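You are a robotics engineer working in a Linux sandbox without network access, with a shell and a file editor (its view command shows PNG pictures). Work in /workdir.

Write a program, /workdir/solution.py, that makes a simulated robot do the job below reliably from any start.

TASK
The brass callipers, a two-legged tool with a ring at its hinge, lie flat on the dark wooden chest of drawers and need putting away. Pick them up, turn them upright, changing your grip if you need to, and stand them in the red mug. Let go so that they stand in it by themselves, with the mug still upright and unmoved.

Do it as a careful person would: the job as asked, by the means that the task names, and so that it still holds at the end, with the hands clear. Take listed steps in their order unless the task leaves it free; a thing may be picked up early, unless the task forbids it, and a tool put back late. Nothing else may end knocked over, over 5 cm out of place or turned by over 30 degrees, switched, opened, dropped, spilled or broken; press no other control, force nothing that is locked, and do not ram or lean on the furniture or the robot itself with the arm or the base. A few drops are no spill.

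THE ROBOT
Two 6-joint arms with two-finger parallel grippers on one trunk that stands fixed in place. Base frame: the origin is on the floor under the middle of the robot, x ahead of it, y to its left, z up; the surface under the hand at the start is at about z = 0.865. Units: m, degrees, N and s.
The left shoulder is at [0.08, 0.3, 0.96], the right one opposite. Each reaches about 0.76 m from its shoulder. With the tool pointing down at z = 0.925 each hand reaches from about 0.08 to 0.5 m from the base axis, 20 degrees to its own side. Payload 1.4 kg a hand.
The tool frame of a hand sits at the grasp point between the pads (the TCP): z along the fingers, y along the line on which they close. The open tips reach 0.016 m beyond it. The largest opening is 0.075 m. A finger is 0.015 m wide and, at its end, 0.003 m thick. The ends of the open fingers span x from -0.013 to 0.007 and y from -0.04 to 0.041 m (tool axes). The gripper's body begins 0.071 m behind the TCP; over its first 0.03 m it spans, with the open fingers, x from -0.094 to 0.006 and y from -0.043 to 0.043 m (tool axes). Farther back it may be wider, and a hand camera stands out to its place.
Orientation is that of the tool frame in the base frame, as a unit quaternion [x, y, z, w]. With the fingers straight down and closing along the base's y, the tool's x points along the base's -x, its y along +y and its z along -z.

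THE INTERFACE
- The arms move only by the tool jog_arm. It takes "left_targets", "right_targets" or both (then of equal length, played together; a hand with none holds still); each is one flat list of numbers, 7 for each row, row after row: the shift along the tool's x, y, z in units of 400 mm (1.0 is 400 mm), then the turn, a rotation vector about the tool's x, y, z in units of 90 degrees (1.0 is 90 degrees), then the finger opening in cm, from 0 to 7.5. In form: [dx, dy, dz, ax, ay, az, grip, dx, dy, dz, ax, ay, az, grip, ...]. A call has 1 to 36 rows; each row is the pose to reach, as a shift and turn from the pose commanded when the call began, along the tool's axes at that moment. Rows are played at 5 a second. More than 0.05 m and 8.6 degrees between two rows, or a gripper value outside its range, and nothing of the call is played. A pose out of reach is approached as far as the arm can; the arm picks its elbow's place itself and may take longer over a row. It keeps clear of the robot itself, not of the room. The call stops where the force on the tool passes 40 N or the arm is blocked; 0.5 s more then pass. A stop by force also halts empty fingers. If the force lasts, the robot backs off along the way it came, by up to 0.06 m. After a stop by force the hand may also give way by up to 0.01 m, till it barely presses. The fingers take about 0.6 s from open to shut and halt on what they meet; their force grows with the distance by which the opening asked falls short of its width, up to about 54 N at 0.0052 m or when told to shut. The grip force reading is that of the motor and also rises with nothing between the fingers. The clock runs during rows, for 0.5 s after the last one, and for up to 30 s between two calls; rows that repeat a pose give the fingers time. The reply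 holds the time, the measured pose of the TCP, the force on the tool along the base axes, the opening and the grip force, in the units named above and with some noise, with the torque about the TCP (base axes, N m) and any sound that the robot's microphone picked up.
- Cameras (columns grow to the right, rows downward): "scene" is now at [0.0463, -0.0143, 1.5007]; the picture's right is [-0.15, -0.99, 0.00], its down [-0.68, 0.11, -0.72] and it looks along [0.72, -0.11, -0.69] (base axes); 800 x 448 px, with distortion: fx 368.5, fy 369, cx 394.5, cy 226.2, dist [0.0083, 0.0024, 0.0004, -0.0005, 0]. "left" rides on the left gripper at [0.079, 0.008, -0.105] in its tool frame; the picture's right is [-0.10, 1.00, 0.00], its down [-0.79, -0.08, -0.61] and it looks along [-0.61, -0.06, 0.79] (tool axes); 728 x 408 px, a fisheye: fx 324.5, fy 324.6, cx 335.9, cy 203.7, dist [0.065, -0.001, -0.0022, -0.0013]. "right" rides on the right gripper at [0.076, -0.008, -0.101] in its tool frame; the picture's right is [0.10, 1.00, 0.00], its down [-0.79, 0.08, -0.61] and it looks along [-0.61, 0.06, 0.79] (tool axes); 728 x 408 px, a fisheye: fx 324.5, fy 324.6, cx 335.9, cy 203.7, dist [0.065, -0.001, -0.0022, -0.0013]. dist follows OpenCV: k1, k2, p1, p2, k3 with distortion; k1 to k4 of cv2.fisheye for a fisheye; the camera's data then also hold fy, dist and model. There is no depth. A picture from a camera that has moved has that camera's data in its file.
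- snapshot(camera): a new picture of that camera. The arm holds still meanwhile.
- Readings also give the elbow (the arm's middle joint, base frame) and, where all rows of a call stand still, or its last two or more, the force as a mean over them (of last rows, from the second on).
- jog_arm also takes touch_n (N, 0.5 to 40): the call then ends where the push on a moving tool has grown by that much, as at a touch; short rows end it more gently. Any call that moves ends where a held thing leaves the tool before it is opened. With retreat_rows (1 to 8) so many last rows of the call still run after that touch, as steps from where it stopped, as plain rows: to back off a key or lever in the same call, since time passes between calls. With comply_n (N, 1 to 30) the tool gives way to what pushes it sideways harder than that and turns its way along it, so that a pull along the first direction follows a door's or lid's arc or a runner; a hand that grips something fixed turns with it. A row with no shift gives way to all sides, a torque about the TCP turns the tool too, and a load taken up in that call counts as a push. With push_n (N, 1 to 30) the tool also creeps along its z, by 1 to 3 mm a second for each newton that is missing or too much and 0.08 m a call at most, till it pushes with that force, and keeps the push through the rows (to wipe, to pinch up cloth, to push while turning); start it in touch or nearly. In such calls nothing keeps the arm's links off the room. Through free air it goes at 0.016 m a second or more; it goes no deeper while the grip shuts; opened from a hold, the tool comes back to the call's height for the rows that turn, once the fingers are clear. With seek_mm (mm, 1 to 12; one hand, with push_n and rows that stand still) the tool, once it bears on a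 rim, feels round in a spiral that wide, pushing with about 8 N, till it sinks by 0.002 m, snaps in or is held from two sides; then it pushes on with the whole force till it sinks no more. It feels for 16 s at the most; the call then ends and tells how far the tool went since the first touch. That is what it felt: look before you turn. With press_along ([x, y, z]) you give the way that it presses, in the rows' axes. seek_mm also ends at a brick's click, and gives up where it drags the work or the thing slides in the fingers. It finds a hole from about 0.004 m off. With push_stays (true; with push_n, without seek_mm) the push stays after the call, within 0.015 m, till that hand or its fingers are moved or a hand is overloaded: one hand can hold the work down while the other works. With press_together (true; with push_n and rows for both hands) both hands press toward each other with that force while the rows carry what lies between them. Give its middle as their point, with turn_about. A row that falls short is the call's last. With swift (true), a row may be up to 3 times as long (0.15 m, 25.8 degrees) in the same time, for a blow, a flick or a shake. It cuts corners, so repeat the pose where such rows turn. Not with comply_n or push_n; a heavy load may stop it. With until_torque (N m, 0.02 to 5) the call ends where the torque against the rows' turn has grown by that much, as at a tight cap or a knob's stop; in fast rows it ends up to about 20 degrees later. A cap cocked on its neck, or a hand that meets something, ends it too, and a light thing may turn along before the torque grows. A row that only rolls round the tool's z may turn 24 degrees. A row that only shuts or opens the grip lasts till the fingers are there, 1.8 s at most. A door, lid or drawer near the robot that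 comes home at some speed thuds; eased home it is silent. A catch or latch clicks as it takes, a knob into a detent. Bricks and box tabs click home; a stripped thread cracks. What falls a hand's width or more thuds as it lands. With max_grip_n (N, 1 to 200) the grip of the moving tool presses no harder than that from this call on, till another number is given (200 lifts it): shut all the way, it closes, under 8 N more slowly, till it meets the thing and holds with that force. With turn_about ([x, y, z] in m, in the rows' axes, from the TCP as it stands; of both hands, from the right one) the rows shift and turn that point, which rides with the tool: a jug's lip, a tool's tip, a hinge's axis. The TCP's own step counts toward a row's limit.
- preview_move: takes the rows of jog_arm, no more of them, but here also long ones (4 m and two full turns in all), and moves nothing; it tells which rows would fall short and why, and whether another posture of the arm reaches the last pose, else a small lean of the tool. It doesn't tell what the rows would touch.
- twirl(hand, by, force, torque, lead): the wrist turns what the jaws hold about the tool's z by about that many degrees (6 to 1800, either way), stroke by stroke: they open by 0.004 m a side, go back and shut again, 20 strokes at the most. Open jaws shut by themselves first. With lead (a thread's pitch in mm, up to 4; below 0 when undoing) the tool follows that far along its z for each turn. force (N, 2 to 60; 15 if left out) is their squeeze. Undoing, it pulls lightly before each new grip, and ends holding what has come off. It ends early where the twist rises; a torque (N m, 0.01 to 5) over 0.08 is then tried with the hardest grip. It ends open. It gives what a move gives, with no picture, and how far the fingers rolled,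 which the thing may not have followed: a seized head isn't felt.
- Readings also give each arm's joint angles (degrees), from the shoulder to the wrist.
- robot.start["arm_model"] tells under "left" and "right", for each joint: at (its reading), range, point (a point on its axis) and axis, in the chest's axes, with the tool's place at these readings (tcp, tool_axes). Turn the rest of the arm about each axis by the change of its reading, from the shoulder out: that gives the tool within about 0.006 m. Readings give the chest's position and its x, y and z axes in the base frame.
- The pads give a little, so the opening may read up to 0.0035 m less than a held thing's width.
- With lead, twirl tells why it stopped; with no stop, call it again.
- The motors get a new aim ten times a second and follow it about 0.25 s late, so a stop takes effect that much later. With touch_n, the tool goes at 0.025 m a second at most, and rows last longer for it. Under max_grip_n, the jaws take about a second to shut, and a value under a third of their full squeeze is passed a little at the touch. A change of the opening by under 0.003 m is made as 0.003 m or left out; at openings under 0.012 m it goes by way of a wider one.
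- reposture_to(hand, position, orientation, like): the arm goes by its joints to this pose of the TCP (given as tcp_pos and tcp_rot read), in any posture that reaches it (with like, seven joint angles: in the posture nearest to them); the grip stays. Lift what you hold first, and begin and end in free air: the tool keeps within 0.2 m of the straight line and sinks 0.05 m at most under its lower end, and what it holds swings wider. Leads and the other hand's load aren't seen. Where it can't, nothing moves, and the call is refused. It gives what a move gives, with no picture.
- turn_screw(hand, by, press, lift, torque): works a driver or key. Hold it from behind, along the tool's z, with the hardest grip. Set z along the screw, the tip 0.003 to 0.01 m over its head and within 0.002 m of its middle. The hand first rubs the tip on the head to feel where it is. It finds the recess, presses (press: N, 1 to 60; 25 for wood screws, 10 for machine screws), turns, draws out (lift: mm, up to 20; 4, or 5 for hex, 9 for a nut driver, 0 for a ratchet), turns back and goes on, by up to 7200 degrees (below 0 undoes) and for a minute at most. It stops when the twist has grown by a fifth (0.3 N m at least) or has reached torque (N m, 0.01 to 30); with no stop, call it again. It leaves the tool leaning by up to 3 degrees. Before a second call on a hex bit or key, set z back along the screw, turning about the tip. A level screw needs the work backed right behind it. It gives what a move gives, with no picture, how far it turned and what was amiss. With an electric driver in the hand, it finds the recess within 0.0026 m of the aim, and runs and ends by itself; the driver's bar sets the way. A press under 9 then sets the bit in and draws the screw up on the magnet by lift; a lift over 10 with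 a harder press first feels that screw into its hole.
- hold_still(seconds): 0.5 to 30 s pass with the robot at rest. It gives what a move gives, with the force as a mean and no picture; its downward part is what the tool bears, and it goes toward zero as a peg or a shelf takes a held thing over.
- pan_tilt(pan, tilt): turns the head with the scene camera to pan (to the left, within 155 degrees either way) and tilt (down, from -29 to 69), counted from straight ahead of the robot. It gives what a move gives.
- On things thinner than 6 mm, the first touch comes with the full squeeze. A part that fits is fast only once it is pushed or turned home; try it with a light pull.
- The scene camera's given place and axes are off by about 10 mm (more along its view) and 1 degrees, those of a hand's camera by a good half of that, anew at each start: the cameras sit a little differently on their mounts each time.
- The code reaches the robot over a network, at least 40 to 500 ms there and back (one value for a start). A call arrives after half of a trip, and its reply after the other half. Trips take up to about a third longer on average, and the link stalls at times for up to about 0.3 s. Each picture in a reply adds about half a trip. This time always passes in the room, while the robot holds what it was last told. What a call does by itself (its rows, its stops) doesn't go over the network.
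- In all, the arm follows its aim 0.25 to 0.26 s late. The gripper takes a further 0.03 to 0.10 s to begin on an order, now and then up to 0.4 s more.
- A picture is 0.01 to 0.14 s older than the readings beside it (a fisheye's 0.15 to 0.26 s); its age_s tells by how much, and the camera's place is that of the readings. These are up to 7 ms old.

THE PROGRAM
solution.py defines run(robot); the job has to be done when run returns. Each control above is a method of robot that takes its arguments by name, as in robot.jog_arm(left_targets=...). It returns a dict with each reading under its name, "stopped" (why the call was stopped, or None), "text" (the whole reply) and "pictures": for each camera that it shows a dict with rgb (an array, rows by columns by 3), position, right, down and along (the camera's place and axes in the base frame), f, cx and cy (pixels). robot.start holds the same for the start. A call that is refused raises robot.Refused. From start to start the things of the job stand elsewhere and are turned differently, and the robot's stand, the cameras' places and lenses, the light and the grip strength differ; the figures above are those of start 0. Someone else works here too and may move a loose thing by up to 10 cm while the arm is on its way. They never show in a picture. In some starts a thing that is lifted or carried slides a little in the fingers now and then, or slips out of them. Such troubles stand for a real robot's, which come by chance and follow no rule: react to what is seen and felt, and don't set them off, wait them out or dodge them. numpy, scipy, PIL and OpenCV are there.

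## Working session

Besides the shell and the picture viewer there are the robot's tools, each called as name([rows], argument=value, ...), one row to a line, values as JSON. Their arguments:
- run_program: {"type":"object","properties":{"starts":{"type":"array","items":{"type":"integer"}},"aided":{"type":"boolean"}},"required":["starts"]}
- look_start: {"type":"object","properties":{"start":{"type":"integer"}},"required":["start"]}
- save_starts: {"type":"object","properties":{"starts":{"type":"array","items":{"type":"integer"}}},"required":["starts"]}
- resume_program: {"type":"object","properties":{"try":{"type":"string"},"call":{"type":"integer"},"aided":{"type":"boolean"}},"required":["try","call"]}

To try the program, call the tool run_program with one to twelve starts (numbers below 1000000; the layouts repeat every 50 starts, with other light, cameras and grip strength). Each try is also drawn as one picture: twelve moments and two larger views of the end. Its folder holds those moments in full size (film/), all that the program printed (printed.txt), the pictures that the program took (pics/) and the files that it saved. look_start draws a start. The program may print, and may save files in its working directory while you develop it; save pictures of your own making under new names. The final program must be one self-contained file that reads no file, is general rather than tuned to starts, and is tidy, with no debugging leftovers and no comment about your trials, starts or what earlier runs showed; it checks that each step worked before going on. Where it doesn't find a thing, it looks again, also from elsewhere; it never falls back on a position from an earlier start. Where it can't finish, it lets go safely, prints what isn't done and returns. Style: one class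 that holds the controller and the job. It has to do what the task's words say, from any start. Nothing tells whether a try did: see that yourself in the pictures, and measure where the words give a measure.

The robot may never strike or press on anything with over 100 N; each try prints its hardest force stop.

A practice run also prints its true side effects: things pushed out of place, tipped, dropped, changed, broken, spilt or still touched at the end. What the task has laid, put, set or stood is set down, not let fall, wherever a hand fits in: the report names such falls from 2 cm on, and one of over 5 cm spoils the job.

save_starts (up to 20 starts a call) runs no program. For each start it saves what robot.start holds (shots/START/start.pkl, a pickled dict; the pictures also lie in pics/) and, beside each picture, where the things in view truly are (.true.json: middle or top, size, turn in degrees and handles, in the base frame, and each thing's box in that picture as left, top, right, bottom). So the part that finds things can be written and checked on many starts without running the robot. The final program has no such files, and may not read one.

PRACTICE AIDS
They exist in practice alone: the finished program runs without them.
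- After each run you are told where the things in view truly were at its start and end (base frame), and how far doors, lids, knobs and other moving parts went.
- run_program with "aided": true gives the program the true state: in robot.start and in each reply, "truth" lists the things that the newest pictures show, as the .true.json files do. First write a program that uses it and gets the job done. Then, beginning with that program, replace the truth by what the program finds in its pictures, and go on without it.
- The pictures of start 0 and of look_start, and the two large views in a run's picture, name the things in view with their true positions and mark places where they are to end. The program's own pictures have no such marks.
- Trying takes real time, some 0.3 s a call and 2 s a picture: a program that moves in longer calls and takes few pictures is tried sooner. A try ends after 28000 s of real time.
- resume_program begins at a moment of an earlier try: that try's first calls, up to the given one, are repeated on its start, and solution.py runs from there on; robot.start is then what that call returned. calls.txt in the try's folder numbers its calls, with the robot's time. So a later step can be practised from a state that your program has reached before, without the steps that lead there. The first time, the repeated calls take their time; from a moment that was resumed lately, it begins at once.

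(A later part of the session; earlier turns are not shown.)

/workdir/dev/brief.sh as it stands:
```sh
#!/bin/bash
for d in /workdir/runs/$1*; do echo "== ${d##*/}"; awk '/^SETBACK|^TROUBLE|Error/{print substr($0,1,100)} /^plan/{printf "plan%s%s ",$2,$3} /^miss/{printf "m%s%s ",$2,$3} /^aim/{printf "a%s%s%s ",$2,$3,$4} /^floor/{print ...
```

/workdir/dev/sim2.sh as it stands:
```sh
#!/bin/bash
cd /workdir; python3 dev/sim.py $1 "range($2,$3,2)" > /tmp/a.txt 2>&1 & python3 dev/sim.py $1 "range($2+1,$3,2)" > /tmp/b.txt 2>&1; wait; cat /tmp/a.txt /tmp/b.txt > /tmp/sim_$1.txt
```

run_program(starts=[3,11,23,24,25,26,27,29], aided=true)

```text
start 3: the program ran to its end; ended at 124 s after 106 calls; force stops 0; side effects: none; picture: runs/018_start3/film.png
truly, at the start (base frame, m): brass map callipers middle [0.623, -0.12, 0.872], turned -90.0 degrees; red mug top [0.564, 0.09, 0.872], turned -103.0 degrees; magnifying glass middle [0.54, -0.32, 0.874], turned -90.0 degrees; plan chest paper drawer middle [0.578, -0.29, 0.754], slid to 0.0 (shut 0.0, open 0.344); book middle [0.652, 0.303, 0.9], turned -90.0 degrees; wax tin middle [0.53, -0.52, 0.876], turned -90.0 degrees; book middle [0.656, 0.332, 0.901], turned -90.0 degrees; mug middle [0.56, 0.073, 0.912], turned -103.0 degrees; book middle [0.662, 0.393, 0.911], turned -90.0 degrees; book middle [0.68, 0.363, 0.918], turned -90.0 degrees; book middle [0.657, 0.447, 0.893], turned -90.0 degrees; book middle [0.685, 0.419, 0.914], turned -90.0 degrees; plan chest prints drawer middle [0.578, -0.29, 0.632], slid to 0.0 (shut 0.0, open 0.344); book middle [0.66, 0.473, 0.891], turned -90.0 degrees; book middle [0.663, 0.507, 0.901], turned -90.0 degrees; book middle [0.675, 0.491, 0.911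], turned -90.0 degrees
truly, at the end (base frame, m): brass map callipers middle [0.589, 0.1, 0.956], turned -68.0 degrees; red mug top [0.564, 0.09, 0.872], turned -103.0 degrees; magnifying glass middle [0.54, -0.32, 0.874], turned -90.0 degrees; wax tin middle [0.53, -0.52, 0.876], turned -90.0 degrees; plan chest paper drawer middle [0.578, -0.29, 0.754], slid to 0.0 (shut 0.0, open 0.344); book middle [0.652, 0.303, 0.9], turned -90.0 degrees; book middle [0.656, 0.332, 0.901], turned -90.0 degrees; duster middle [0.53, -0.65, 0.88]; book middle [0.662, 0.393, 0.911], turned -90.0 degrees; mug middle [0.56, 0.073, 0.912], turned -103.0 degrees; book middle [0.657, 0.447, 0.893], turned -90.0 degrees; book middle [0.68, 0.363, 0.918], turned -90.0 degrees; book middle [0.66, 0.473, 0.891], turned -90.0 degrees; book middle [0.685, 0.419, 0.914], turned -90.0 degrees; book middle [0.663, 0.507, 0.901], turned -90.0 degrees
truly, parts that move: plan chest paper drawer slides from 0 (shut) to 344 (open) mm: 0 at the start, 0 to 0 on the way, 0 at the end; plan chest prints drawer slides from 0 (shut) to 344 (open) mm: 0 at the start, 0 to 0 on the way, 0 at the end; plan chest railways drawer slides from 0 (shut) to 344 (open) mm: 0 at the start, 0 to 0 on the way, 0 at the end; thread drawer slides from 0 (shut) to 104 (open) mm: 0 at the start, 0 to 0 on the way, 0 at the end; wax drawer slides from 0 (shut) to 104 (open) mm: -0 at the start, -0 to -0 on the way, -0 at the end; corners drawer slides from 0 (shut) to 104 (open) mm: -0 at the start, -0 to -0 on the way, -0 at the end; chalk drawer slides from 0 (shut) to 104 (open) mm: -0 at the start, -0 to -0 on the way, -0 at the end; screws drawer slides from 0 (shut) to 104 (open) mm: 0 at the start, 0 to 0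 on the way, 0 at the end
The callipers stand in the mug.

start 11: the program ran to its end; ended at 114 s after 84 calls; force stops 0; side effects: none; picture: runs/018_start11/film.png
truly, at the start (base frame, m): brass map callipers middle [0.623, -0.07, 0.872], turned -90.0 degrees; red mug top [0.544, 0.142, 0.872], turned 46.0 degrees; magnifying glass middle [0.54, -0.27, 0.874], turned -90.0 degrees; mug middle [0.557, 0.155, 0.912], turned 46.0 degrees; wax tin middle [0.53, -0.47, 0.876], turned -90.0 degrees; plan chest paper drawer middle [0.578, -0.24, 0.754], slid to 0.0 (shut 0.0, open 0.344); book middle [0.652, 0.353, 0.9], turned -90.0 degrees; book middle [0.656, 0.382, 0.901], turned -90.0 degrees; book middle [0.662, 0.443, 0.911], turned -90.0 degrees; book middle [0.68, 0.413, 0.918], turned -90.0 degrees; plan chest prints drawer middle [0.578, -0.24, 0.632], slid to 0.0 (shut 0.0, open 0.344); book middle [0.657, 0.497, 0.893], turned -90.0 degrees; duster middle [0.53, -0.6, 0.88]; polishing pad middle [0.68, -0.47, 0.88]; book middle [0.685, 0.469, 0.914], turned -90.0 degrees; book middle [0.66, 0.523, 0.891], turned -90.0 degrees
truly, at the end (base frame, m): brass map callipers middle [0.55, 0.168, 0.956], turned -14.0 degrees; red mug top [0.544, 0.142, 0.872], turned 46.0 degrees; magnifying glass middle [0.54, -0.27, 0.874], turned -90.0 degrees; wax tin middle [0.53, -0.47, 0.876], turned -90.0 degrees; mug middle [0.556, 0.155, 0.912], turned 46.0 degrees; duster middle [0.53, -0.6, 0.88]; book middle [0.652, 0.353, 0.9], turned -90.0 degrees; book middle [0.656, 0.382, 0.901], turned -90.0 degrees; plan chest paper drawer middle [0.578, -0.24, 0.754], slid to 0.0 (shut 0.0, open 0.344); book middle [0.662, 0.443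, 0.911], turned -90.0 degrees; book middle [0.68, 0.413, 0.918], turned -90.0 degrees; book middle [0.657, 0.497, 0.893], turned -90.0 degrees
truly, parts that move: plan chest paper drawer slides from 0 (shut) to 344 (open) mm: 0 at the start, 0 to 0 on the way, 0 at the end; plan chest prints drawer slides from 0 (shut) to 344 (open) mm: 0 at the start, 0 to 0 on the way, 0 at the end; plan chest railways drawer slides from 0 (shut) to 344 (open) mm: 0 at the start, 0 to 0 on the way, 0 at the end; wax drawer slides from 0 (shut) to 104 (open) mm: -0 at the start, -0 to -0 on the way, -0 at the end; thread drawer slides from 0 (shut) to 104 (open) mm: 0 at the start, 0 to 0 on the way, 0 at the end; corners drawer slides from 0 (shut) to 104 (open) mm: -0 at the start, -0 to -0 on the way, -0 at the end; chalk drawer slides from 0 (shut) to 104 (open) mm: -0 at the start, -0 to -0 on the way, -0 at the end; screws drawer slides from 0 (shut) to 104 (open) mm: 0 at the start, 0 to 0 on the way, 0 at the end
The callipers stand in the mug.

start 23: the program ran to its end; ended at 108 s after 93 calls; force stops 0; side effects: none; picture: runs/018_start23/film.png
truly, at the start (base frame, m): brass map callipers middle [0.573, -0.07, 0.872], turned -90.0 degrees; red mug top [0.562, 0.166, 0.872], turned -119.0 degrees; magnifying glass middle [0.49, -0.27, 0.874], turned -90.0 degrees; wax tin middle [0.48, -0.47, 0.876], turned -90.0 degrees; plan chest paper drawer middle [0.528, -0.24, 0.754], slid to 0.0 (shut 0.0, open 0.344); book middle [0.602, 0.353, 0.9], turned -90.0 degrees; mug middle [0.553, 0.15, 0.912], turned -119.0 degrees; book middle [0.606, 0.382, 0.901], turned -90.0 degrees; book middle [0.612, 0.443, 0.911], turned -90.0 degrees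; book middle [0.63, 0.413, 0.918], turned -90.0 degrees; book middle [0.607, 0.497, 0.893], turned -90.0 degrees; polishing pad middle [0.63, -0.47, 0.88]; book middle [0.635, 0.469, 0.914], turned -90.0 degrees; plan chest prints drawer middle [0.528, -0.24, 0.632], slid to 0.0 (shut 0.0, open 0.344); book middle [0.61, 0.523, 0.891], turned -90.0 degrees; duster middle [0.48, -0.6, 0.88]
truly, at the end (base frame, m): brass map callipers middle [0.582, 0.183, 0.956], turned -51.0 degrees; red mug top [0.562, 0.166, 0.872], turned -119.0 degrees; magnifying glass middle [0.49, -0.27, 0.874], turned -90.0 degrees; wax tin middle [0.48, -0.47, 0.876], turned -90.0 degrees; duster middle [0.48, -0.6, 0.88]; book middle [0.602, 0.353, 0.9], turned -90.0 degrees; book middle [0.606, 0.382, 0.901], turned -90.0 degrees; book middle [0.612, 0.443, 0.911], turned -90.0 degrees; mug middle [0.553, 0.15, 0.912], turned -119.0 degrees; book middle [0.63, 0.413, 0.918], turned -90.0 degrees; plan chest paper drawer middle [0.528, -0.24, 0.754], slid to 0.0 (shut 0.0, open 0.344); book middle [0.607, 0.497, 0.893], turned -90.0 degrees; book middle [0.61, 0.523, 0.891], turned -90.0 degrees; book middle [0.635, 0.469, 0.914], turned -90.0 degrees; polishing pad middle [0.63, -0.47, 0.88]; book middle [0.613, 0.557, 0.901], turned -90.0 degrees
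truly, parts that move: plan chest paper drawer slides from 0 (shut) to 344 (open) mm: 0 at the start, 0 to 0 on the way, 0 at the end; plan chest prints drawer slides from 0 (shut) to 344 (open) mm: 0 at the start, 0 to 0 on the way, 0 at the end; wax drawer slides from 0 (shut) to 104 (open) mm: -0 at the start, -0 to -0 on the way, -0 at the end; thread drawer slides from 0 (shut) to 104 (open) mm: 0 at the start, 0 to 0 on the way, 0 at the end; corners drawer slides from 0 (shut) to 104 (open) mm: -0 at the start, -0 to -0 on the way, -0 at the end; plan chest railways drawer slides from 0 (shut) to 344 (open) mm: 0 at the start, 0 to 0 on the way, 0 at the end; chalk drawer slides from 0 (shut) to 104 (open) mm: -0 at the start, -0 to -0 on the way, -0 at the end; screws drawer slides from 0 (shut) to 104 (open) mm: 0 at the start, 0 to 0 on the way, 0 at the end
Setback: stopped in row 5 (right hand): the held thing left the tool; the commanded pose is now the measured one
The callipers stand in the mug.

start 24: the program ran to its end; ended at 113 s after 81 calls; force stops 0; side effects: none; picture: runs/018_start24/film.png
truly, at the start (base frame, m): brass map callipers middle [0.573, -0.07, 0.872], turned -90.0 degrees; red mug top [0.49, 0.055, 0.872], turned 6.0 degrees; magnifying glass middle [0.49, -0.27, 0.874], turned -90.0 degrees; wax tin middle [0.48, -0.47, 0.876], turned -90.0 degrees; plan chest paper drawer middle [0.528, -0.24, 0.754], slid to 0.0 (shut 0.0, open 0.344); book middle [0.602, 0.353, 0.9], turned -90.0 degrees; book middle [0.606, 0.382, 0.901], turned -90.0 degrees; book middle [0.612, 0.443, 0.911], turned -90.0 degrees; book middle [0.63, 0.413, 0.918], turned -90.0 degrees; mug middle [0.508, 0.057, 0.912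], turned 6.0 degrees; polishing pad middle [0.63, -0.47, 0.88]; book middle [0.607, 0.497, 0.893], turned -90.0 degrees; plan chest prints drawer middle [0.528, -0.24, 0.632], slid to 0.0 (shut 0.0, open 0.344); book middle [0.635, 0.469, 0.914], turned -90.0 degrees; book middle [0.61, 0.523, 0.891], turned -90.0 degrees; duster middle [0.48, -0.6, 0.88]
truly, at the end (base frame, m): brass map callipers middle [0.501, 0.079, 0.956], turned -26.0 degrees; red mug top [0.49, 0.055, 0.872], turned 6.0 degrees; magnifying glass middle [0.49, -0.27, 0.874], turned -90.0 degrees; wax tin middle [0.48, -0.47, 0.876], turned -90.0 degrees; duster middle [0.48, -0.6, 0.88]; book middle [0.602, 0.353, 0.9], turned -90.0 degrees; book middle [0.606, 0.382, 0.901], turned -90.0 degrees; book middle [0.612, 0.443, 0.911], turned -90.0 degrees; plan chest paper drawer middle [0.528, -0.24, 0.754], slid to 0.0 (shut 0.0, open 0.344); book middle [0.63, 0.413, 0.918], turned -90.0 degrees; book middle [0.607, 0.497, 0.893], turned -90.0 degrees; mug middle [0.508, 0.057, 0.912], turned 6.0 degrees; book middle [0.61, 0.523, 0.891], turned -90.0 degrees; book middle [0.635, 0.469, 0.914], turned -90.0 degrees; polishing pad middle [0.63, -0.47, 0.88]; book middle [0.613, 0.557, 0.901], turned -90.0 degrees
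truly, parts that move: plan chest paper drawer slides from 0 (shut) to 344 (open) mm: 0 at the start, 0 to 0 on the way, 0 at the end; plan chest prints drawer slides from 0 (shut) to 344 (open) mm: 0 at the start, 0 to 0 on the way, 0 at the end; wax drawer slides from 0 (shut) to 104 (open) mm: -0 at the start, -0 to -0 on the way, -0 at the end; thread drawer slides from 0 (shut) to 104 (open) mm: 0 at the start, 0 to 0 on the way, 0 at the end; corners drawer slides from 0 (shut) to 104 (open) mm: -0 at the start, -0 to -0 on the way, -0 at the end; chalk drawer slides from 0 (shut) to 104 (open) mm: -0 at the start, -0 to -0 on the way, -0 at the end; plan chest railways drawer slides from 0 (shut) to 344 (open) mm: 0 at the start, 0 to 0 on the way, 0 at the end; screws drawer slides from 0 (shut) to 104 (open) mm: 0 at the start, 0 to 0 on the way, 0 at the end
The callipers stand in the mug.

start 25: the program ran to its end; ended at 118 s after 87 calls; force stops 0; side effects: none; picture: runs/018_start25/film.png
truly, at the start (base frame, m): brass map callipers middle [0.623, -0.07, 0.872], turned -90.0 degrees; red mug top [0.479, 0.171, 0.872], turned 4.0 degrees; magnifying glass middle [0.54, -0.27, 0.874], turned -90.0 degrees; mug middle [0.497, 0.172, 0.912], turned 4.0 degrees; wax tin middle [0.53, -0.47, 0.876], turned -90.0 degrees; plan chest paper drawer middle [0.578, -0.24, 0.754], slid to 0.0 (shut 0.0, open 0.344); book middle [0.652, 0.353, 0.9], turned -90.0 degrees; book middle [0.656, 0.382, 0.901], turned -90.0 degrees; book middle [0.662, 0.443, 0.911], turned -90.0 degrees; book middle [0.68, 0.413, 0.918], turned -90.0 degrees; plan chest prints drawer middle [0.578, -0.24, 0.632], slid to 0.0 (shut 0.0, open 0.344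); duster middle [0.53, -0.6, 0.88]; book middle [0.657, 0.497, 0.893], turned -90.0 degrees; polishing pad middle [0.68, -0.47, 0.88]; book middle [0.685, 0.469, 0.914], turned -90.0 degrees; book middle [0.66, 0.523, 0.891], turned -90.0 degrees
truly, at the end (base frame, m): brass map callipers middle [0.487, 0.197, 0.956], turned -16.0 degrees; red mug top [0.479, 0.171, 0.872], turned 5.0 degrees; mug middle [0.497, 0.172, 0.912], turned 5.0 degrees; magnifying glass middle [0.54, -0.27, 0.874], turned -90.0 degrees; wax tin middle [0.53, -0.47, 0.876], turned -90.0 degrees; duster middle [0.53, -0.6, 0.88]; book middle [0.652, 0.353, 0.9], turned -90.0 degrees; book middle [0.656, 0.382, 0.901], turned -90.0 degrees; plan chest paper drawer middle [0.578, -0.24, 0.754], slid to 0.0 (shut 0.0, open 0.344); book middle [0.662, 0.443, 0.911], turned -90.0 degrees; book middle [0.68, 0.413, 0.918], turned -90.0 degrees; book middle [0.657, 0.497, 0.893], turned -90.0 degrees
truly, parts that move: plan chest paper drawer slides from 0 (shut) to 344 (open) mm: 0 at the start, 0 to 0 on the way, 0 at the end; plan chest prints drawer slides from 0 (shut) to 344 (open) mm: 0 at the start, 0 to 0 on the way, 0 at the end; plan chest railways drawer slides from 0 (shut) to 344 (open) mm: 0 at the start, 0 to 0 on the way, 0 at the end; wax drawer slides from 0 (shut) to 104 (open) mm: -0 at the start, -0 to -0 on the way, -0 at the end; thread drawer slides from 0 (shut) to 104 (open) mm: 0 at the start, 0 to 0 on the way, 0 at the end; corners drawer slides from 0 (shut) to 104 (open) mm: -0 at the start, -0 to -0 on the way, -0 at the end; chalk drawer slides from 0 (shut) to 104 (open) mm: -0 at the start, -0 to -0 on the way, -0 at the end; screws drawer slides from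 0 (shut) to 104 (open) mm: 0 at the start, 0 to 0 on the way, 0 at the end
The callipers stand in the mug.

start 26: the program ran to its end; ended at 171 s after 115 calls; force stops 0; side effects: none; picture: runs/018_start26/film.png
truly, at the start (base frame, m): brass map callipers middle [0.573, -0.07, 0.872], turned -90.0 degrees; red mug top [0.498, 0.175, 0.872], turned -46.0 degrees; magnifying glass middle [0.49, -0.27, 0.874], turned -90.0 degrees; mug middle [0.511, 0.162, 0.912], turned -46.0 degrees; wax tin middle [0.48, -0.47, 0.876], turned -90.0 degrees; plan chest paper drawer middle [0.528, -0.24, 0.754], slid to 0.0 (shut 0.0, open 0.344); book middle [0.602, 0.353, 0.9], turned -90.0 degrees; book middle [0.606, 0.382, 0.901], turned -90.0 degrees; book middle [0.612, 0.443, 0.911], turned -90.0 degrees; book middle [0.63, 0.413, 0.918], turned -90.0 degrees; book middle [0.607, 0.497, 0.893], turned -90.0 degrees; polishing pad middle [0.63, -0.47, 0.88]; plan chest prints drawer middle [0.528, -0.24, 0.632], slid to 0.0 (shut 0.0, open 0.344); book middle [0.635, 0.469, 0.914], turned -90.0 degrees; book middle [0.61, 0.523, 0.891], turned -90.0 degrees; duster middle [0.48, -0.6, 0.88]
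truly, at the end (base frame, m): brass map callipers middle [0.516, 0.195, 0.956], turned -41.0 degrees; red mug top [0.498, 0.175, 0.872], turned -46.0 degrees; magnifying glass middle [0.49, -0.27, 0.874], turned -90.0 degrees; wax tin middle [0.48, -0.47, 0.876], turned -90.0 degrees; mug middle [0.51, 0.162, 0.912], turned -46.0 degrees; duster middle [0.48, -0.6, 0.88]; book middle [0.602, 0.353, 0.9], turned -90.0 degrees; book middle [0.606, 0.382, 0.901], turned -90.0 degrees; plan chest paper drawer middle [0.528, -0.24, 0.754], slid to 0.0 (shut 0.0, open 0.344); book middle [0.612, 0.443, 0.911], turned -90.0 degrees; book middle [0.63, 0.413, 0.918], turned -90.0 degrees; book middle [0.607, 0.497, 0.893], turned -90.0 degrees; book middle [0.61, 0.523, 0.891], turned -90.0 degrees; book middle [0.635, 0.469, 0.914], turned -90.0 degrees; polishing pad middle [0.63, -0.47, 0.88]; book middle [0.613, 0.557, 0.901], turned -90.0 degrees
truly, parts that move: plan chest paper drawer slides from 0 (shut) to 344 (open) mm: 0 at the start, 0 to 0 on the way, 0 at the end; plan chest prints drawer slides from 0 (shut) to 344 (open) mm: 0 at the start, 0 to 0 on the way, 0 at the end; wax drawer slides from 0 (shut) to 104 (open) mm: -0 at the start, -0 to -0 on the way, -0 at the end; thread drawer slides from 0 (shut) to 104 (open) mm: 0 at the start, 0 to 0 on the way, 0 at the end; corners drawer slides from 0 (shut) to 104 (open) mm: -0 at the start, -0 to -0 on the way, -0 at the end; plan chest railways drawer slides from 0 (shut) to 344 (open) mm: 0 at the start, 0 to 0 on the way, 0 at the end; chalk drawer slides from 0 (shut) to 104 (open) mm: -0 at the start, -0 to -0 on the way, -0 at the end; screws drawer slides from 0 (shut) to 104 (open) mm: 0 at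 the start, 0 to 0 on the way, 0 at the end
Setback: the callipers are not where they were seen
The callipers stand in the mug.

start 27: the program ran to its end; ended at 99 s after 81 calls; force stops 0; side effects: none; picture: runs/018_start27/film.png
truly, at the start (base frame, m): brass map callipers middle [0.573, -0.07, 0.872], turned -90.0 degrees; red mug top [0.563, 0.046, 0.872], turned 97.0 degrees; magnifying glass middle [0.49, -0.27, 0.874], turned -90.0 degrees; wax tin middle [0.48, -0.47, 0.876], turned -90.0 degrees; plan chest paper drawer middle [0.528, -0.24, 0.754], slid to 0.0 (shut 0.0, open 0.344); book middle [0.602, 0.353, 0.9], turned -90.0 degrees; book middle [0.606, 0.382, 0.901], turned -90.0 degrees; book middle [0.612, 0.443, 0.911], turned -90.0 degrees; book middle [0.63, 0.413, 0.918], turned -90.0 degrees; polishing pad middle [0.63, -0.47, 0.88]; book middle [0.607, 0.497, 0.893], turned -90.0 degrees; plan chest prints drawer middle [0.528, -0.24, 0.632], slid to 0.0 (shut 0.0, open 0.344); book middle [0.635, 0.469, 0.914], turned -90.0 degrees; mug middle [0.561, 0.064, 0.912], turned 97.0 degrees; book middle [0.61, 0.523, 0.891], turned -90.0 degrees; duster middle [0.48, -0.6, 0.88]
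truly, at the end (base frame, m): brass map callipers middle [0.582, 0.065, 0.956], turned -44.0 degrees; red mug top [0.563, 0.046, 0.872], turned 97.0 degrees; magnifying glass middle [0.49, -0.27, 0.874], turned -90.0 degrees; wax tin middle [0.48, -0.47, 0.876], turned -90.0 degrees; duster middle [0.48, -0.6, 0.88]; book middle [0.602, 0.353, 0.9], turned -90.0 degrees; book middle [0.606, 0.382, 0.901], turned -90.0 degrees; book middle [0.612, 0.443, 0.911], turned -90.0 degrees; plan chest paper drawer middle [0.528, -0.24, 0.754], slid to 0.0 (shut 0.0, open 0.344); book middle [0.63, 0.413, 0.918], turned -90.0 degrees; book middle [0.607, 0.497, 0.893], turned -90.0 degrees; book middle [0.61, 0.523, 0.891], turned -90.0 degrees; book middle [0.635, 0.469, 0.914], turned -90.0 degrees; polishing pad middle [0.63, -0.47, 0.88]; book middle [0.613, 0.557, 0.901], turned -90.0 degrees; book middle [0.625, 0.541, 0.911], turned -90.0 degrees
truly, parts that move: plan chest paper drawer slides from 0 (shut) to 344 (open) mm: 0 at the start, 0 to 0 on the way, 0 at the end; plan chest prints drawer slides from 0 (shut) to 344 (open) mm: 0 at the start, 0 to 0 on the way, 0 at the end; wax drawer slides from 0 (shut) to 104 (open) mm: -0 at the start, -0 to -0 on the way, -0 at the end; thread drawer slides from 0 (shut) to 104 (open) mm: 0 at the start, 0 to 0 on the way, 0 at the end; corners drawer slides from 0 (shut) to 104 (open) mm: -0 at the start, -0 to -0 on the way, -0 at the end; plan chest railways drawer slides from 0 (shut) to 344 (open) mm: 0 at the start, 0 to 0 on the way, 0 at the end; chalk drawer slides from 0 (shut) to 104 (open) mm: -0 at the start, -0 to -0 on the way, -0 at the end; screws drawer slides from 0 (shut) to 104 (open) mm: 0 at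 the start, 0 to 0 on the way, 0 at the end
The callipers stand in the mug.

start 29: the program ran to its end; ended at 169 s after 104 calls; force stops 0; side effects: none; picture: runs/018_start29/film.png
truly, at the start (base frame, m): brass map callipers middle [0.623, -0.07, 0.872], turned -90.0 degrees; red mug top [0.54, 0.155, 0.872], turned -37.0 degrees; magnifying glass middle [0.54, -0.27, 0.874], turned -90.0 degrees; mug middle [0.554, 0.144, 0.912], turned -37.0 degrees; wax tin middle [0.53, -0.47, 0.876], turned -90.0 degrees; plan chest paper drawer middle [0.578, -0.24, 0.754], slid to 0.0 (shut 0.0, open 0.344); book middle [0.652, 0.353, 0.9], turned -90.0 degrees; book middle [0.656, 0.382, 0.901], turned -90.0 degrees; book middle [0.662, 0.443, 0.911], turned -90.0 degrees; book middle [0.68, 0.413, 0.918], turned -90.0 degrees; plan chest prints drawer middle [0.578, -0.24, 0.632], slid to 0.0 (shut 0.0, open 0.344); duster middle [0.53, -0.6, 0.88]; book middle [0.657, 0.497, 0.893], turned -90.0 degrees; polishing pad middle [0.68, -0.47, 0.88]; book middle [0.685, 0.469, 0.914], turned -90.0 degrees; book middle [0.66, 0.523, 0.891], turned -90.0 degrees
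truly, at the end (base frame, m): brass map callipers middle [0.56, 0.173, 0.956], turned -48.0 degrees; red mug top [0.54, 0.155, 0.872], turned -37.0 degrees; magnifying glass middle [0.54, -0.27, 0.874], turned -90.0 degrees; wax tin middle [0.53, -0.47, 0.876], turned -90.0 degrees; mug middle [0.554, 0.144, 0.912], turned -37.0 degrees; duster middle [0.53, -0.6, 0.88]; book middle [0.652, 0.353, 0.9], turned -90.0 degrees; book middle [0.656, 0.382, 0.901], turned -90.0 degrees; plan chest paper drawer middle [0.578, -0.24, 0.754], slid to 0.0 (shut 0.0, open 0.344); book middle [0.662, 0.443, 0.911], turned -90.0 degrees; book middle [0.68, 0.413, 0.918], turned -90.0 degrees; book middle [0.657, 0.497, 0.893], turned -90.0 degrees
truly, parts that move: plan chest paper drawer slides from 0 (shut) to 344 (open) mm: 0 at the start, 0 to 0 on the way, 0 at the end; plan chest prints drawer slides from 0 (shut) to 344 (open) mm: 0 at the start, 0 to 0 on the way, 0 at the end; plan chest railways drawer slides from 0 (shut) to 344 (open) mm: 0 at the start, 0 to 0 on the way, 0 at the end; wax drawer slides from 0 (shut) to 104 (open) mm: -0 at the start, -0 to -0 on the way, -0 at the end; thread drawer slides from 0 (shut) to 104 (open) mm: 0 at the start, 0 to 0 on the way, 0 at the end; corners drawer slides from 0 (shut) to 104 (open) mm: -0 at the start, -0 to -0 on the way, -0 at the end; screws drawer slides from 0 (shut) to 104 (open) mm: 0 at the start, 0 to 0 on the way, 0 at the end; chalk drawer slides from 0 (shut) to 104 (open) mm: -0 at the start, -0 to -0 on the way, -0 at the end
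Setback: the callipers are not where they were seen
The callipers stand in the mug.
```

```bash
cd /workdir; dev/brief.sh 018; grep -h '^cpu' runs/018*/log.txt | tr '\n' ' '; for d in runs/018*; do echo "$d $(grep -h '^gripped' $d/log.txt | awk '{printf "%s ", $NF}') | $(grep -h '^held' $d/log.txt | awk '{printf "%s:%s ", substr($2,1,1), $NF}')"; done; time dev/sim2.sh mug 0 40; cut -c1-4 /tmp/sim_mug.txt | sort | uniq -c; grep -v '^ok' /tmp/sim_mug.txt | cut -c1-400;  time dev/sim2.sh drop 0 60; cut -c1-4 /tmp/sim_drop.txt | sort | uniq -c; grep -v '^ok' /tmp/sim_drop.txt | cut -c1-300
```

```text
== 018_start11
st0.272 plan3.659(right, plan3.974(right, st0.261 m[-2.3,1.7, a[-7.8,0.8,52.7]mm a[-0.8,2.3,32.0]mm fl-0.000 st0.725 st0.507 
== 018_start23
st0.275 plan1.459(right, plan2.280(right, m[0.4,0.2, SETBACK stopped in row 5 (right hand): the held thing left the tool; the commanded pose is now the m
st0.273 m[2.0,0.6, a[-1.8,11.3,51.9]mm a[2.6,1.7,27.2]mm fl0.005 st0.703 st0.488 
== 018_start24
plan1.215(right, plan2.478(right, m[-0.1,-1.6, a[2.7,12.5,43.5]mm a[1.8,4.0,32.4]mm fl0.006 st0.983 st0.642 
== 018_start25
plan3.320(right, plan3.454(right, m[0.4,2.2, a[12.1,-6.5,41.1]mm a[4.9,4.0,16.7]mm a[1.5,2.0,28.7]mm fl0.006 st0.664 st0.571 
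== 018_start26
st0.258 plan1.012(right, plan2.163(right, st0.262 SETBACK the callipers are not where they were seen
m[4.4,-0.5, m[4.2,-0.8, m[1.0,-0.6, a[4.0,-16.3,36.9]mm a[6.2,-2.6,26.1]mm a[-1.3,-0.7,16.7]mm fl0.004 st0.595 st0.686 
== 018_start27
plan1.081(right, plan2.428(right, m[-1.8,2.0, a[1.8,9.3,44.9]mm a[-0.2,2.7,26.8]mm fl0.003 st0.548 st0.535 
== 018_start29
st0.283 plan3.482(right, plan3.725(right, st0.294 SETBACK the callipers are not where they were seen
st0.299 plan1.508(right, plan2.302(right, st0.298 m[1.9,-3.5, a[2.3,5.2,45.4]mm a[1.5,1.3,24.5]mm fl0.002 st0.817 st0.678 
== 018_start3
st0.264 plan2.433(right, plan3.249(right, m[0.1,5.1, a[4.9,-15.1,44.9]mm a[2.3,-0.9,36.7]mm TROUBLE not in
a[4.5,-22.7,29.7]mm a[-2.6,3.4,38.5]mm fl0.003 st0.922 st0.616 
cpu 22.624 cpu 13.736 cpu 20.692 cpu 24.664 cpu 14.499 cpu 14.253 cpu 18.532 cpu 15.721 runs/018_start11 0.474 0.455 0.441 0.450 0.451  | s:0.715 l:0.662 l:0.777 l:0.801 l:0.739 
runs/018_start23 0.441 0.434 0.438 0.447 0.473  | s:0.411 l:0.803 l:0.871 s:0.422 l:0.874 l:0.843 
runs/018_start24 0.524 0.515 0.508 0.508 0.504  | s:0.826 l:0.765 l:0.837 l:0.784 l:0.849 
runs/018_start25 0.532 0.508 0.495 0.487 0.481 0.484  | s:0.701 l:0.780 l:0.731 l:0.803 l:0.811 s:0.603 l:0.852 l:0.796 
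runs/018_start26 0.455 0.436 0.338 0.413 0.419 0.406  | s:0.552 l:0.585 l:0.848 l:0.826 l:0.615 s:0.495 l:0.693 l:0.832 
runs/018_start27 0.521 0.518 0.405 0.403 0.475  | s:0.606 l:0.740 l:0.866 l:0.819 l:0.848 
runs/018_start29 0.457 0.471 0.457 0.427 0.465  | s:0.627 l:0.733 l:0.853 s:0.348 l:0.852 l:0.754 
runs/018_start3 0.451 0.456 0.470 0.471 0.509 0.514 0.506 0.501 0.513  | s:0.262 l:0.768 l:0.772 s:0.236 l:0.826 l:0.815 s:0.218 l:0.677 l:0.740 s:0.251 l:0.732 l:0.888 
      1 FAIL
     39 ok  
FAIL 13 c(0.62,-0.12) mug(0.67,0.14,94) cal(0.66,-0.12,0)  ['the mug is out of reach'] 2s
     22 FAIL
      1 OK* 
     37 ok  
FAIL 0 c(0.62,-0.07) mug(0.60,0.14,1) cal(0.59,-0.10,131)  ['no way to bring the callipers within reach'] 4s
FAIL 4 c(0.62,-0.12) mug(0.53,0.12,29) cal(0.61,-0.15,134)  ['no way to bring the callipers within reach'] 6s
FAIL 6 c(0.57,-0.07) mug(0.42,0.01,306) cal(0.56,0.07,-163)  ['no way to bring the callipers within reach'] 16s
FAIL 8 c(0.62,-0.02) mug(0.53,0.10,93) cal(0.61,0.02,-88)  ['no way to bring the callipers within reach'] 4s
FAIL 16 c(0.57,-0.07) mug(0.47,0.02,125) cal(0.58,0.09,-164)  ['no way to bring the callipers within reach'] 4s
FAIL 18 c(0.62,-0.07) mug(0.47,0.06,265) cal(0.64,-0.14,86)  ['no way to bring the callipers within reach'] 3s
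FAIL 22 c(0.62,-0.07) mug(0.48,0.02,235) cal(0.62,0.08,-161)  ['no way to bring the callipers within reach'] 4s
FAIL 24 c(0.57,-0.02) mug(0.46,0.15,182) cal(0.58,-0.08,87)  ['no way to bring the callipers within reach'] 43s
FAIL 28 c(0.57,-0.12) mug(0.53,0.01,295) cal(0.59,-0.10,-116)  ['no way to bring the callipers within reach'] 7s
FAIL 30 c(0.52,-0.02) mug(0.40,0.11,94) cal(0.55,-0.05,118)  ['no way to bring the callipers within reach'] 8s
FAIL 32 c(0.62,-0.02) mug(0.54,0.12,116) cal(0.65,0.09,119)  ['no way to bring the callipers within reach'] 5s
FAIL 34 c(0.52,-0.02) mug(0.37,0.12,333) cal(0.48,0.08,-77)  | l [-75, 18] f180 t6 ->[0.5, 0.08] yaw -77 (2.5) ['no clear way for the left hand'] 7s
FAIL 36 c(0.57,-0.02) mug(0.45,0.12,178) cal(0.58,-0.01,-130)  ['no way to bring the callipers within reach'] 6s
FAIL 44 c(0.62,-0.02) mug(0.55,0.22,148) cal(0.59,-0.09,107)  ['no way to bring the callipers within reach'] 4s
FAIL 46 c(0.57,-0.12) mug(0.52,0.11,180) cal(0.54,0.02,-156)  ['no way to bring the callipers within reach'] 6s
FAIL 52 c(0.62,-0.07) mug(0.60,0.16,171) cal(0.65,-0.13,-4)  ['the mug is out of reach'] 3s
FAIL 1 c(0.57,-0.07) mug(0.55,0.03,342) cal(0.57,-0.04,18)  ['no way to bring the callipers within reach'] 123s
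FAIL 3 c(0.62,-0.02) mug(0.47,0.12,186) cal(0.60,0.17,-78)  ['no way to bring the callipers within reach'] 4s
FAIL 9 c(0.57,-0.12) mug(0.45,0.06,280) cal(0.57,0.06,-170)  ['no way to bring the callipers within reach'] 6s
FAIL 25 c(0.57,-0.02) mug(0.40,0.09,132) cal(0.60,0.12,-136)  ['no way to bring the callipers within reach'] 6s
FAIL 33 c(0.62,-0.07) mug(0.54,0.16,92) cal(0.60,0.00,-107)  ['no way to bring the callipers within reach'] 5s
FAIL 45 c(0.62,-0.07) mug(0.56,0.11,302) cal(0.65,-0.02,112)  ['no way to bring the callipers within reach'] 5s
OK*  49 c(0.52,-0.07) mug(0.37,0.16,225) cal(0.54,0.01,-173)  | r [-75, -18] f180 t42 ->[0.36, -0.07] yaw -103 (5.5) | left lean 11 grip 10 posts (45, 42)/(90, 33) ['the left arm fell short'] 1s
real	1m2.712s
user	1m55.706s
sys	0m7.340s

real	3m22.844s
user	5m35.139s
sys	0m19.397s
```

View /workdir/runs/018_start29/film.png

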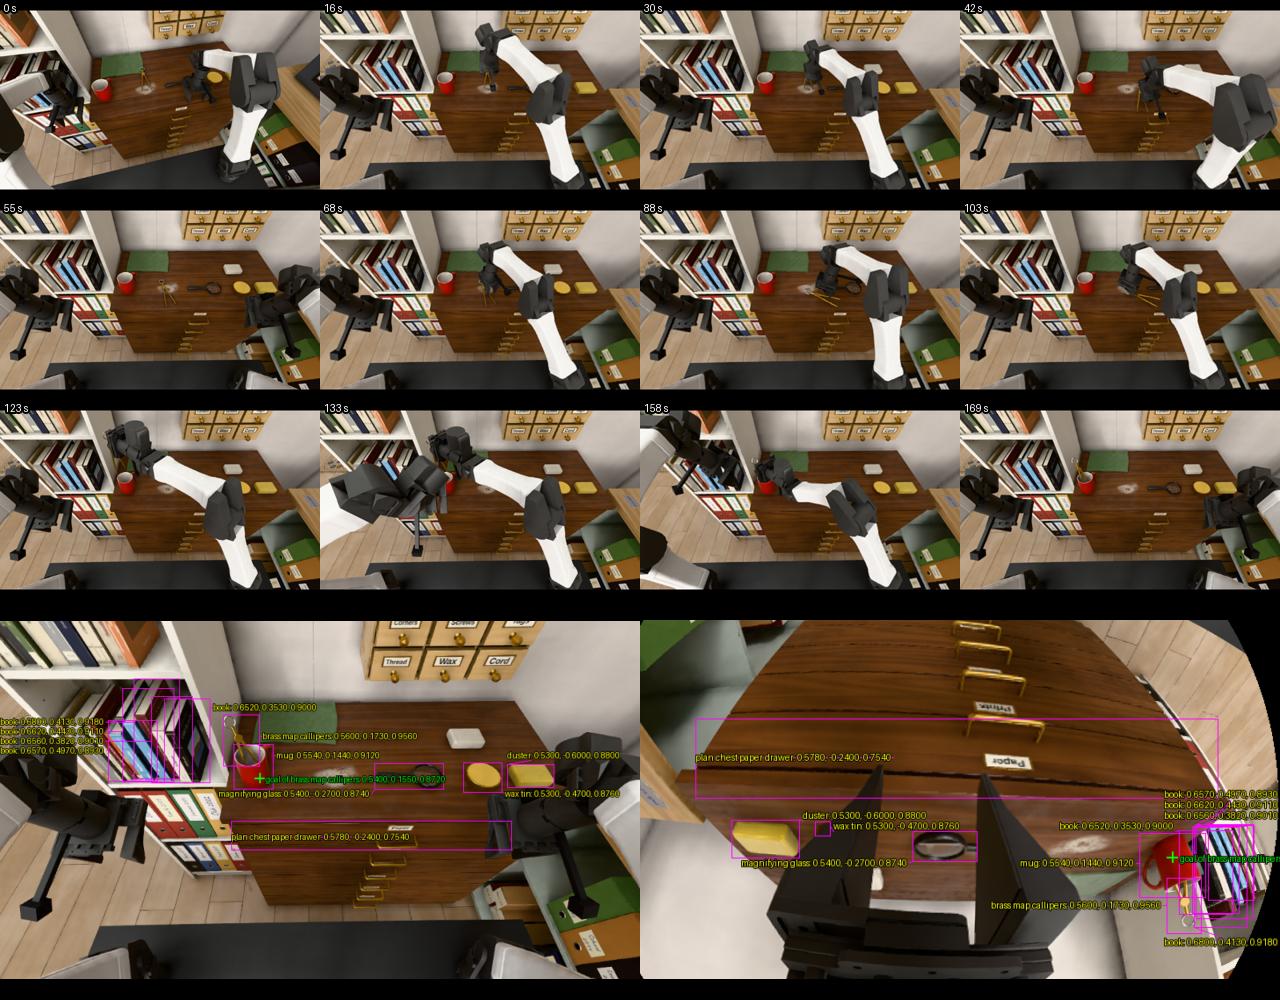

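```bash
cd /workdir; awk '/^posts/{f=1} f' runs/018_start3/log.txt | cut -c1-150 | head -90
```

```text
posts (((75, 42), (70, 42), (65, 33)), ((40, 33), (40, 42), (45, 33)))
#49 snap right [0.593, 0.084, 1.099] y-71 t10 [0.564, 0.09]
gripped [0.8, 0.6, 0.6]mm [-3.2, -1.4, 4.1] 0.470
#50 snap scene [0.593, 0.084, 1.099] y-71 t10 [0.564, 0.09]
mug 0.850 [0.5729, 0.0791, 0.8649] [61.5, -62.8, -0.0]mm (0.643, 1.000)
held scene [2.3, -14.1, 3.7]mm [-0.5, -6.5, 0.4] 0.262
#51 t70 l at 448 259 1068.1 lag -1 2 1 r0.5 g75.0 
#52 snap left [0.593, 0.084, 1.098] y-71 t10 [0.564, 0.09]
mug 0.950 [0.5639, 0.0939, 0.8662] [1.7, -2.5, -0.0] (0.641, 1.000)
held left [3.9, 2.3, 3.4]mm [4.6, 2.2, -3.8] 0.768
#53 t72 l at 348 161 1122.9 lag 1 -0 -2 r0.6 g75.0 
#54 snap left [0.593, 0.084, 1.098] y-71 t10 [0.564, 0.09]
mug 0.980 [0.562, 0.0899, 0.8718] [1.1742, -1.123, 0.0] (0.627, 1.000)
held left [-2.5, -3.9, 1.9]mm [2.3, 1.4, -1.0] 0.772
aim [4.9, -15.1, 44.9]mm error [10.5, -8.9, -1.4]mm lean [0.1875, 0.0705, 0.9797]
#55 t74 r at 579 95 1122.9 lag -1 -3 2 r0.6 g20.7 
#56 snap right [0.584, 0.097, 1.089] y-70 t10 [0.564, 0.09]
gripped [0.7, -0.1, 0.5]mm [-3.2, -1.4, 4.1] 0.471
#57 snap scene [0.584, 0.097, 1.089] y-70 t10 [0.564, 0.09]
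mug 0.870 [0.5725, 0.0797, 0.865] [61.0, -36.0, -0.0]mm (0.610, 0.759)
held scene [-0.0, -2.9, 3.7]mm [2.0, -5.5, 0.0] 0.236
#58 t75 l at 348 162 1122.9 lag 1 -0 -2 r0.5 g75.0 
#59 snap left [0.584, 0.097, 1.089] y-70 t10 [0.564, 0.09]
mug 0.980 [0.5615, 0.088, 0.8711] [1.0718, -1.0864, -0.0] (0.645, 1.000)
held left [-1.1, 0.8, 2.7]mm [3.9, 7.7, -2.7] 0.826
#60 t77 l at 448 257 1068.9 lag -1 0 2 r0.6 g75.0 
#61 snap left [0.584, 0.097, 1.089] y-70 t10 [0.564, 0.09]
mug 0.920 [0.5643, 0.098, 0.8661] [2.0, -2.4, -0.0] (0.649, 0.995)
held left [0.9, 2.0, 3.7]mm [2.5, 0.7, -3.6] 0.815
aim [2.3, -0.9, 36.7]mm error [12.4, -9.1, 0.4]mm lean [0.1866, 0.073, 0.9797]
#62 t78 r at 577 95 1105.5 lag 0 -2 -3 r1.1 g20.4 
#63 t79 r at 576 96 1094.8 lag -0 -1 -2 r0.9 g20.4 
#64 t80 r at 576 95 1084.6 lag -1 -1 0 r0.8 g20.4 
#65 t81 r at 575 95 1075.2 lag -2 -1 3 r0.6 g20.4 
#66 t82 r at 577 95 1064.9 lag -1 -2 1 r0.8 g20.4 
#67 snap right [0.582, 0.098, 1.031] y-71 t9 [0.564, 0.09]
gripped [1.2, 0.2, 0.9]mm [-5.1, -3.7, 6.6] 0.509
TROUBLE not in
#68 t84 r at 580 98 1109.2 lag 1 1 -21 r2.2 g20.4 
#69 snap right [0.585, 0.101, 1.074] y-71 t10 [0.564, 0.09]
gripped [1.1, 0.2, 0.9]mm [-5.2, -3.7, 6.7] 0.514
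#70 t87 l at 253 359 990.8 lag 3 -0 1 r0.8 g75.0 
#71 t88 r at 585 89 1122.0 lag -2 1 -12 r1.2 g20.4 
posts (((80, 42), (75, 42), (70, 33)), ((40, 33), (40, 42), (45, 33)))
#72 snap right [0.588, 0.091, 1.088] y-67 t13 [0.564, 0.09]
gripped [-0.3, 0.1, -0.3]mm [61.8, -22.7, -72.1]mm 0.506
#73 snap scene [0.588, 0.091, 1.088] y-67 t13 [0.564, 0.09]
mug 0.850 [0.5729, 0.079, 0.8649] [78.2, -54.0, -0.0]mm (0.641, 1.000)
held scene [4.1, -17.3, 12.1]mm [-1.0, -4.2, 0.5] 0.218
#74 t92 l at 430 303 1085.2 lag -0 2 -0 r0.9 g75.0 
#75 snap left [0.588, 0.091, 1.088] y-67 t13 [0.564, 0.09]
mug 0.950 [0.5608, 0.095, 0.8626] [1.6, -2.4, 0.0] (0.627, 1.000)
held left [3.7, 2.6, -3.3]mm [6.2, 2.1, 2.0] 0.677
#76 t94 l at 342 153 1126.1 lag -0 1 1 r0.7 g75.0 
#77 snap left [0.588, 0.091, 1.088] y-67 t13 [0.564, 0.09]
mug 0.990 [0.5616, 0.0896, 0.8709] [1.1269, -0.9234, -0.0] (0.640, 1.000)
held left [-5.8, -9.7, 10.4]mm [-2.7, -1.0, -1.3] 0.740
aim [4.5, -22.7, 29.7]mm error [17.4, -18.8, -4.1]mm lean [0.1842, 0.1019, 0.9776]
#78 t95 r at 571 105 1123.6 lag -1 -1 -6 r1.1 g20.4 
#79 t96 r at 570 106 1124.3 lag -0 -3 -5 r1.1 g20.4 
#80 t97 r at 569 107 1124.4 lag -1 -3 -5 r1.0 g20.4 
#81 snap right [0.574, 0.107, 1.09] y-67 t13 [0.564, 0.09]
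gripped [-0.0, 0.2, -0.0]mm [0.0817, -0.1893, -0.0151] 0.501
#82 snap scene [0.574, 0.107, 1.09] y-67 t13 [0.564, 0.09]
mug 0.770 [0.572, 0.0798, 0.865] [67.5, -33.9, 0.0]mm (0.660, 0.677)
held scene [-1.2, 3.3, 3.8]mm [1.0, -2.6, 0.1] 0.251
#83 t98 l at 342 153 1126.2 lag -1 1 1 r0.7 g75.0 
#84 snap left [0.574, 0.107, 1.09] y-67 t13 [0.564, 0.09]
mug 0.990 [0.5599, 0.0877, 0.8719] [0.7666, -0.922, -0.0] (0.634, 1.000)
held left [-0.7, 2.0, 9.3]mm [-2.4, -1.4, -2.1] 0.732
#85 t100 l at 429 302 1086.1 lag -1 1 1 r0.7 g75.0 
#86 snap left [0.574, 0.107, 1.09] y-67 t13 [0.564, 0.09]
mug 0.940 [0.5608, 0.0986, 0.8633] [2.0, -2.3, -0.0] (0.626, 1.000)
held left [-1.8, -2.2, 3.5]mm [-4.2, -2.3, -5.9] 0.888
aim [-2.6, 3.4, 38.5]mm error [13.2, -16.3, 2.4]mm lean [0.1783, 0.1036, 0.9785]
#87 t101 r at 572 107 1119.3 lag -2 -1 2 r0.5 g20.4 
#88 t102 r at 572 107 1107.6 lag -3 -0 2 r0.7 g20.4 
#89 t103 r at 573 106 1093.4 lag -3 -0 -0 r0.8 g20.4 
#90 t104 r at 573 106 1082.7 lag -3 -0 1 r0.7 g20.4 
#91 t105 r at 573 105 1071.9 lag -3 -0 2 r0.5 g20.4 
#92 t106 r at 573 105 1064.2 lag -2 -1 1 r0.7 g20.4 
#93 snap right [0.576, 0.107, 1.029] y-67 t12 [0.564, 0.09]
gripped [0.3, 0.4, 0.2]mm [0.0481, 0.1761, 0.0157] 0.513
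#94 t108 r at 573 106 1039.8 lag -2 -0 2 r0.5 g20.4 
#95 t109 r at 573 106 1013.7 lag -2 0 2 r0.5 g20.4 
#96 t110 r at 573 106 1009.8 lag -2 -0 2 r0.5 g20.4 
#97 t111 r at 573 106 1005.8 lag -2 -0 2 r0.5 g20.4 
#98 t112 r at 573 106 1001.1 lag -2 0 2 r0.5 g20.4 
#99 t113 r at 574 106 1001.3 lag -1 1 6 r0.3 g20.4 
#100 t114 r at 574 106 1001.3 lag -1 1 2 r0.3 g20.4 
```

```bash
cd /workdir; for f in a_head b_job; do grep -v '# DEV$' dev/src/$f.py | awk -v f=$f 'length>100{print f": "length": "$0}'; done; python3 -m pyflakes --version; python3 -m pycodestyle --version; python3 -m flake8 --version; python3 --version
```

```text
a_head: 101:             rows.append(np.c_[((moved - pixels) * normals).sum(-1).T * 100, np.full(len(best), 0.5)])
a_head: 101:             step = np.linalg.solve(slope.T * weight @ slope + np.eye(7), slope.T * weight @ miss - x)
a_head: 101:     """The tips' place, the axes and the share of outline found, for callipers that hang about so."""
b_job: 101: Hold = namedtuple('Hold', 'hand taken load')    # the tool's pose at the grip, and theirs in the tool
b_job: 101:     count = int(max(1, np.ceil(np.linalg.norm(shift) / step), np.ceil(np.linalg.norm(spin) / swing)))
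b_job: 102:         self.berth = 0.06                 # room to keep; less once a hand has checked the head's view
b_job: 108:         firsts, lasts = ([[]] + [[drawn_in(pose, *detour)] for detour in detours] for pose in (start, goal))
b_job: 105:                 [*(place[:2] + way * out), 0.013, TOP + 0.087] for way in ways for out in (0.05, 0.065)])
b_job: 102:         score, hinge, yaw = search_callipers(view, maps['brass'], (self.edge - 0.01, self.edge + 0.5),
b_job: 102:         hinge, axes, (share,) = fit_outline(view, [(maps['brass'], CALLIPERS)], hinge, turn('z', yaw),
b_job: 102:         ways = product(range(0, 360, 5), range(0, 35, 2), (-24, -8, 8, 24, 90), (-0.005, 0.008, 0.02))
b_job: 101:             view, maps['brass'], *(hinge[:2, None] + [-leeway, leeway]), yaw + np.arange(-16, 17, 2))
b_job: 105:         place, found, (share,) = fit_outline(view, [(maps['brass'], CALLIPERS)], places[scores.argmax()],
b_job: 103:         """The best tilt up to most at which the hand can take the hinge; infinite if there is none."""
b_job: 101:         return self.mug + MUG_HEIGHT * UP + np.clip(0.021 - MUG_DEPTH * slope, -0.013, 0.005) * ahead
b_job: 101:         costs = (np.maximum(0, 0.02 - free[good]) / 0.015 + np.maximum(0, 0.01 - inside[good]) / 0.03
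b_job: 108:             tilts[:, near] = [self.hinge_tilt(hand, goals[near] + slack * unit(out[near]), yaws[near], most)
b_job: 103:                     grips = [Grip(hand, spot, facing, tilt) for tilt in range(6, spot.steepest + 1, 4)]
b_job: 104:                     yield from [grip for grip in grips if self.grip_fits(hinge, yaw, grip, 0.006)][:3:2]
b_job: 101:         tilt = self.hinge_tilt(hand, place, heading(axes[:, 0]), self.carriers().get(hand, 0), 0.005)
b_job: 103:         """The callipers' pose in the fingers: the same load, unless the hand's camera shows a slip."""
b_job: 105:         slip = np.linalg.norm(place - hinge) / 0.007, np.linalg.norm(rotation_vector(found @ axes.T)) / 8
b_job: 104:         for aside, tilt, distance in product(range(40, 121, 5), (33, 22, 42), (0.33, 0.37, 0.29, 0.42)):
Python 3.13.15
python3.13: No module named pyflakes
python3.13: No module named pycodestyle
python3.13: No module named flake8
```

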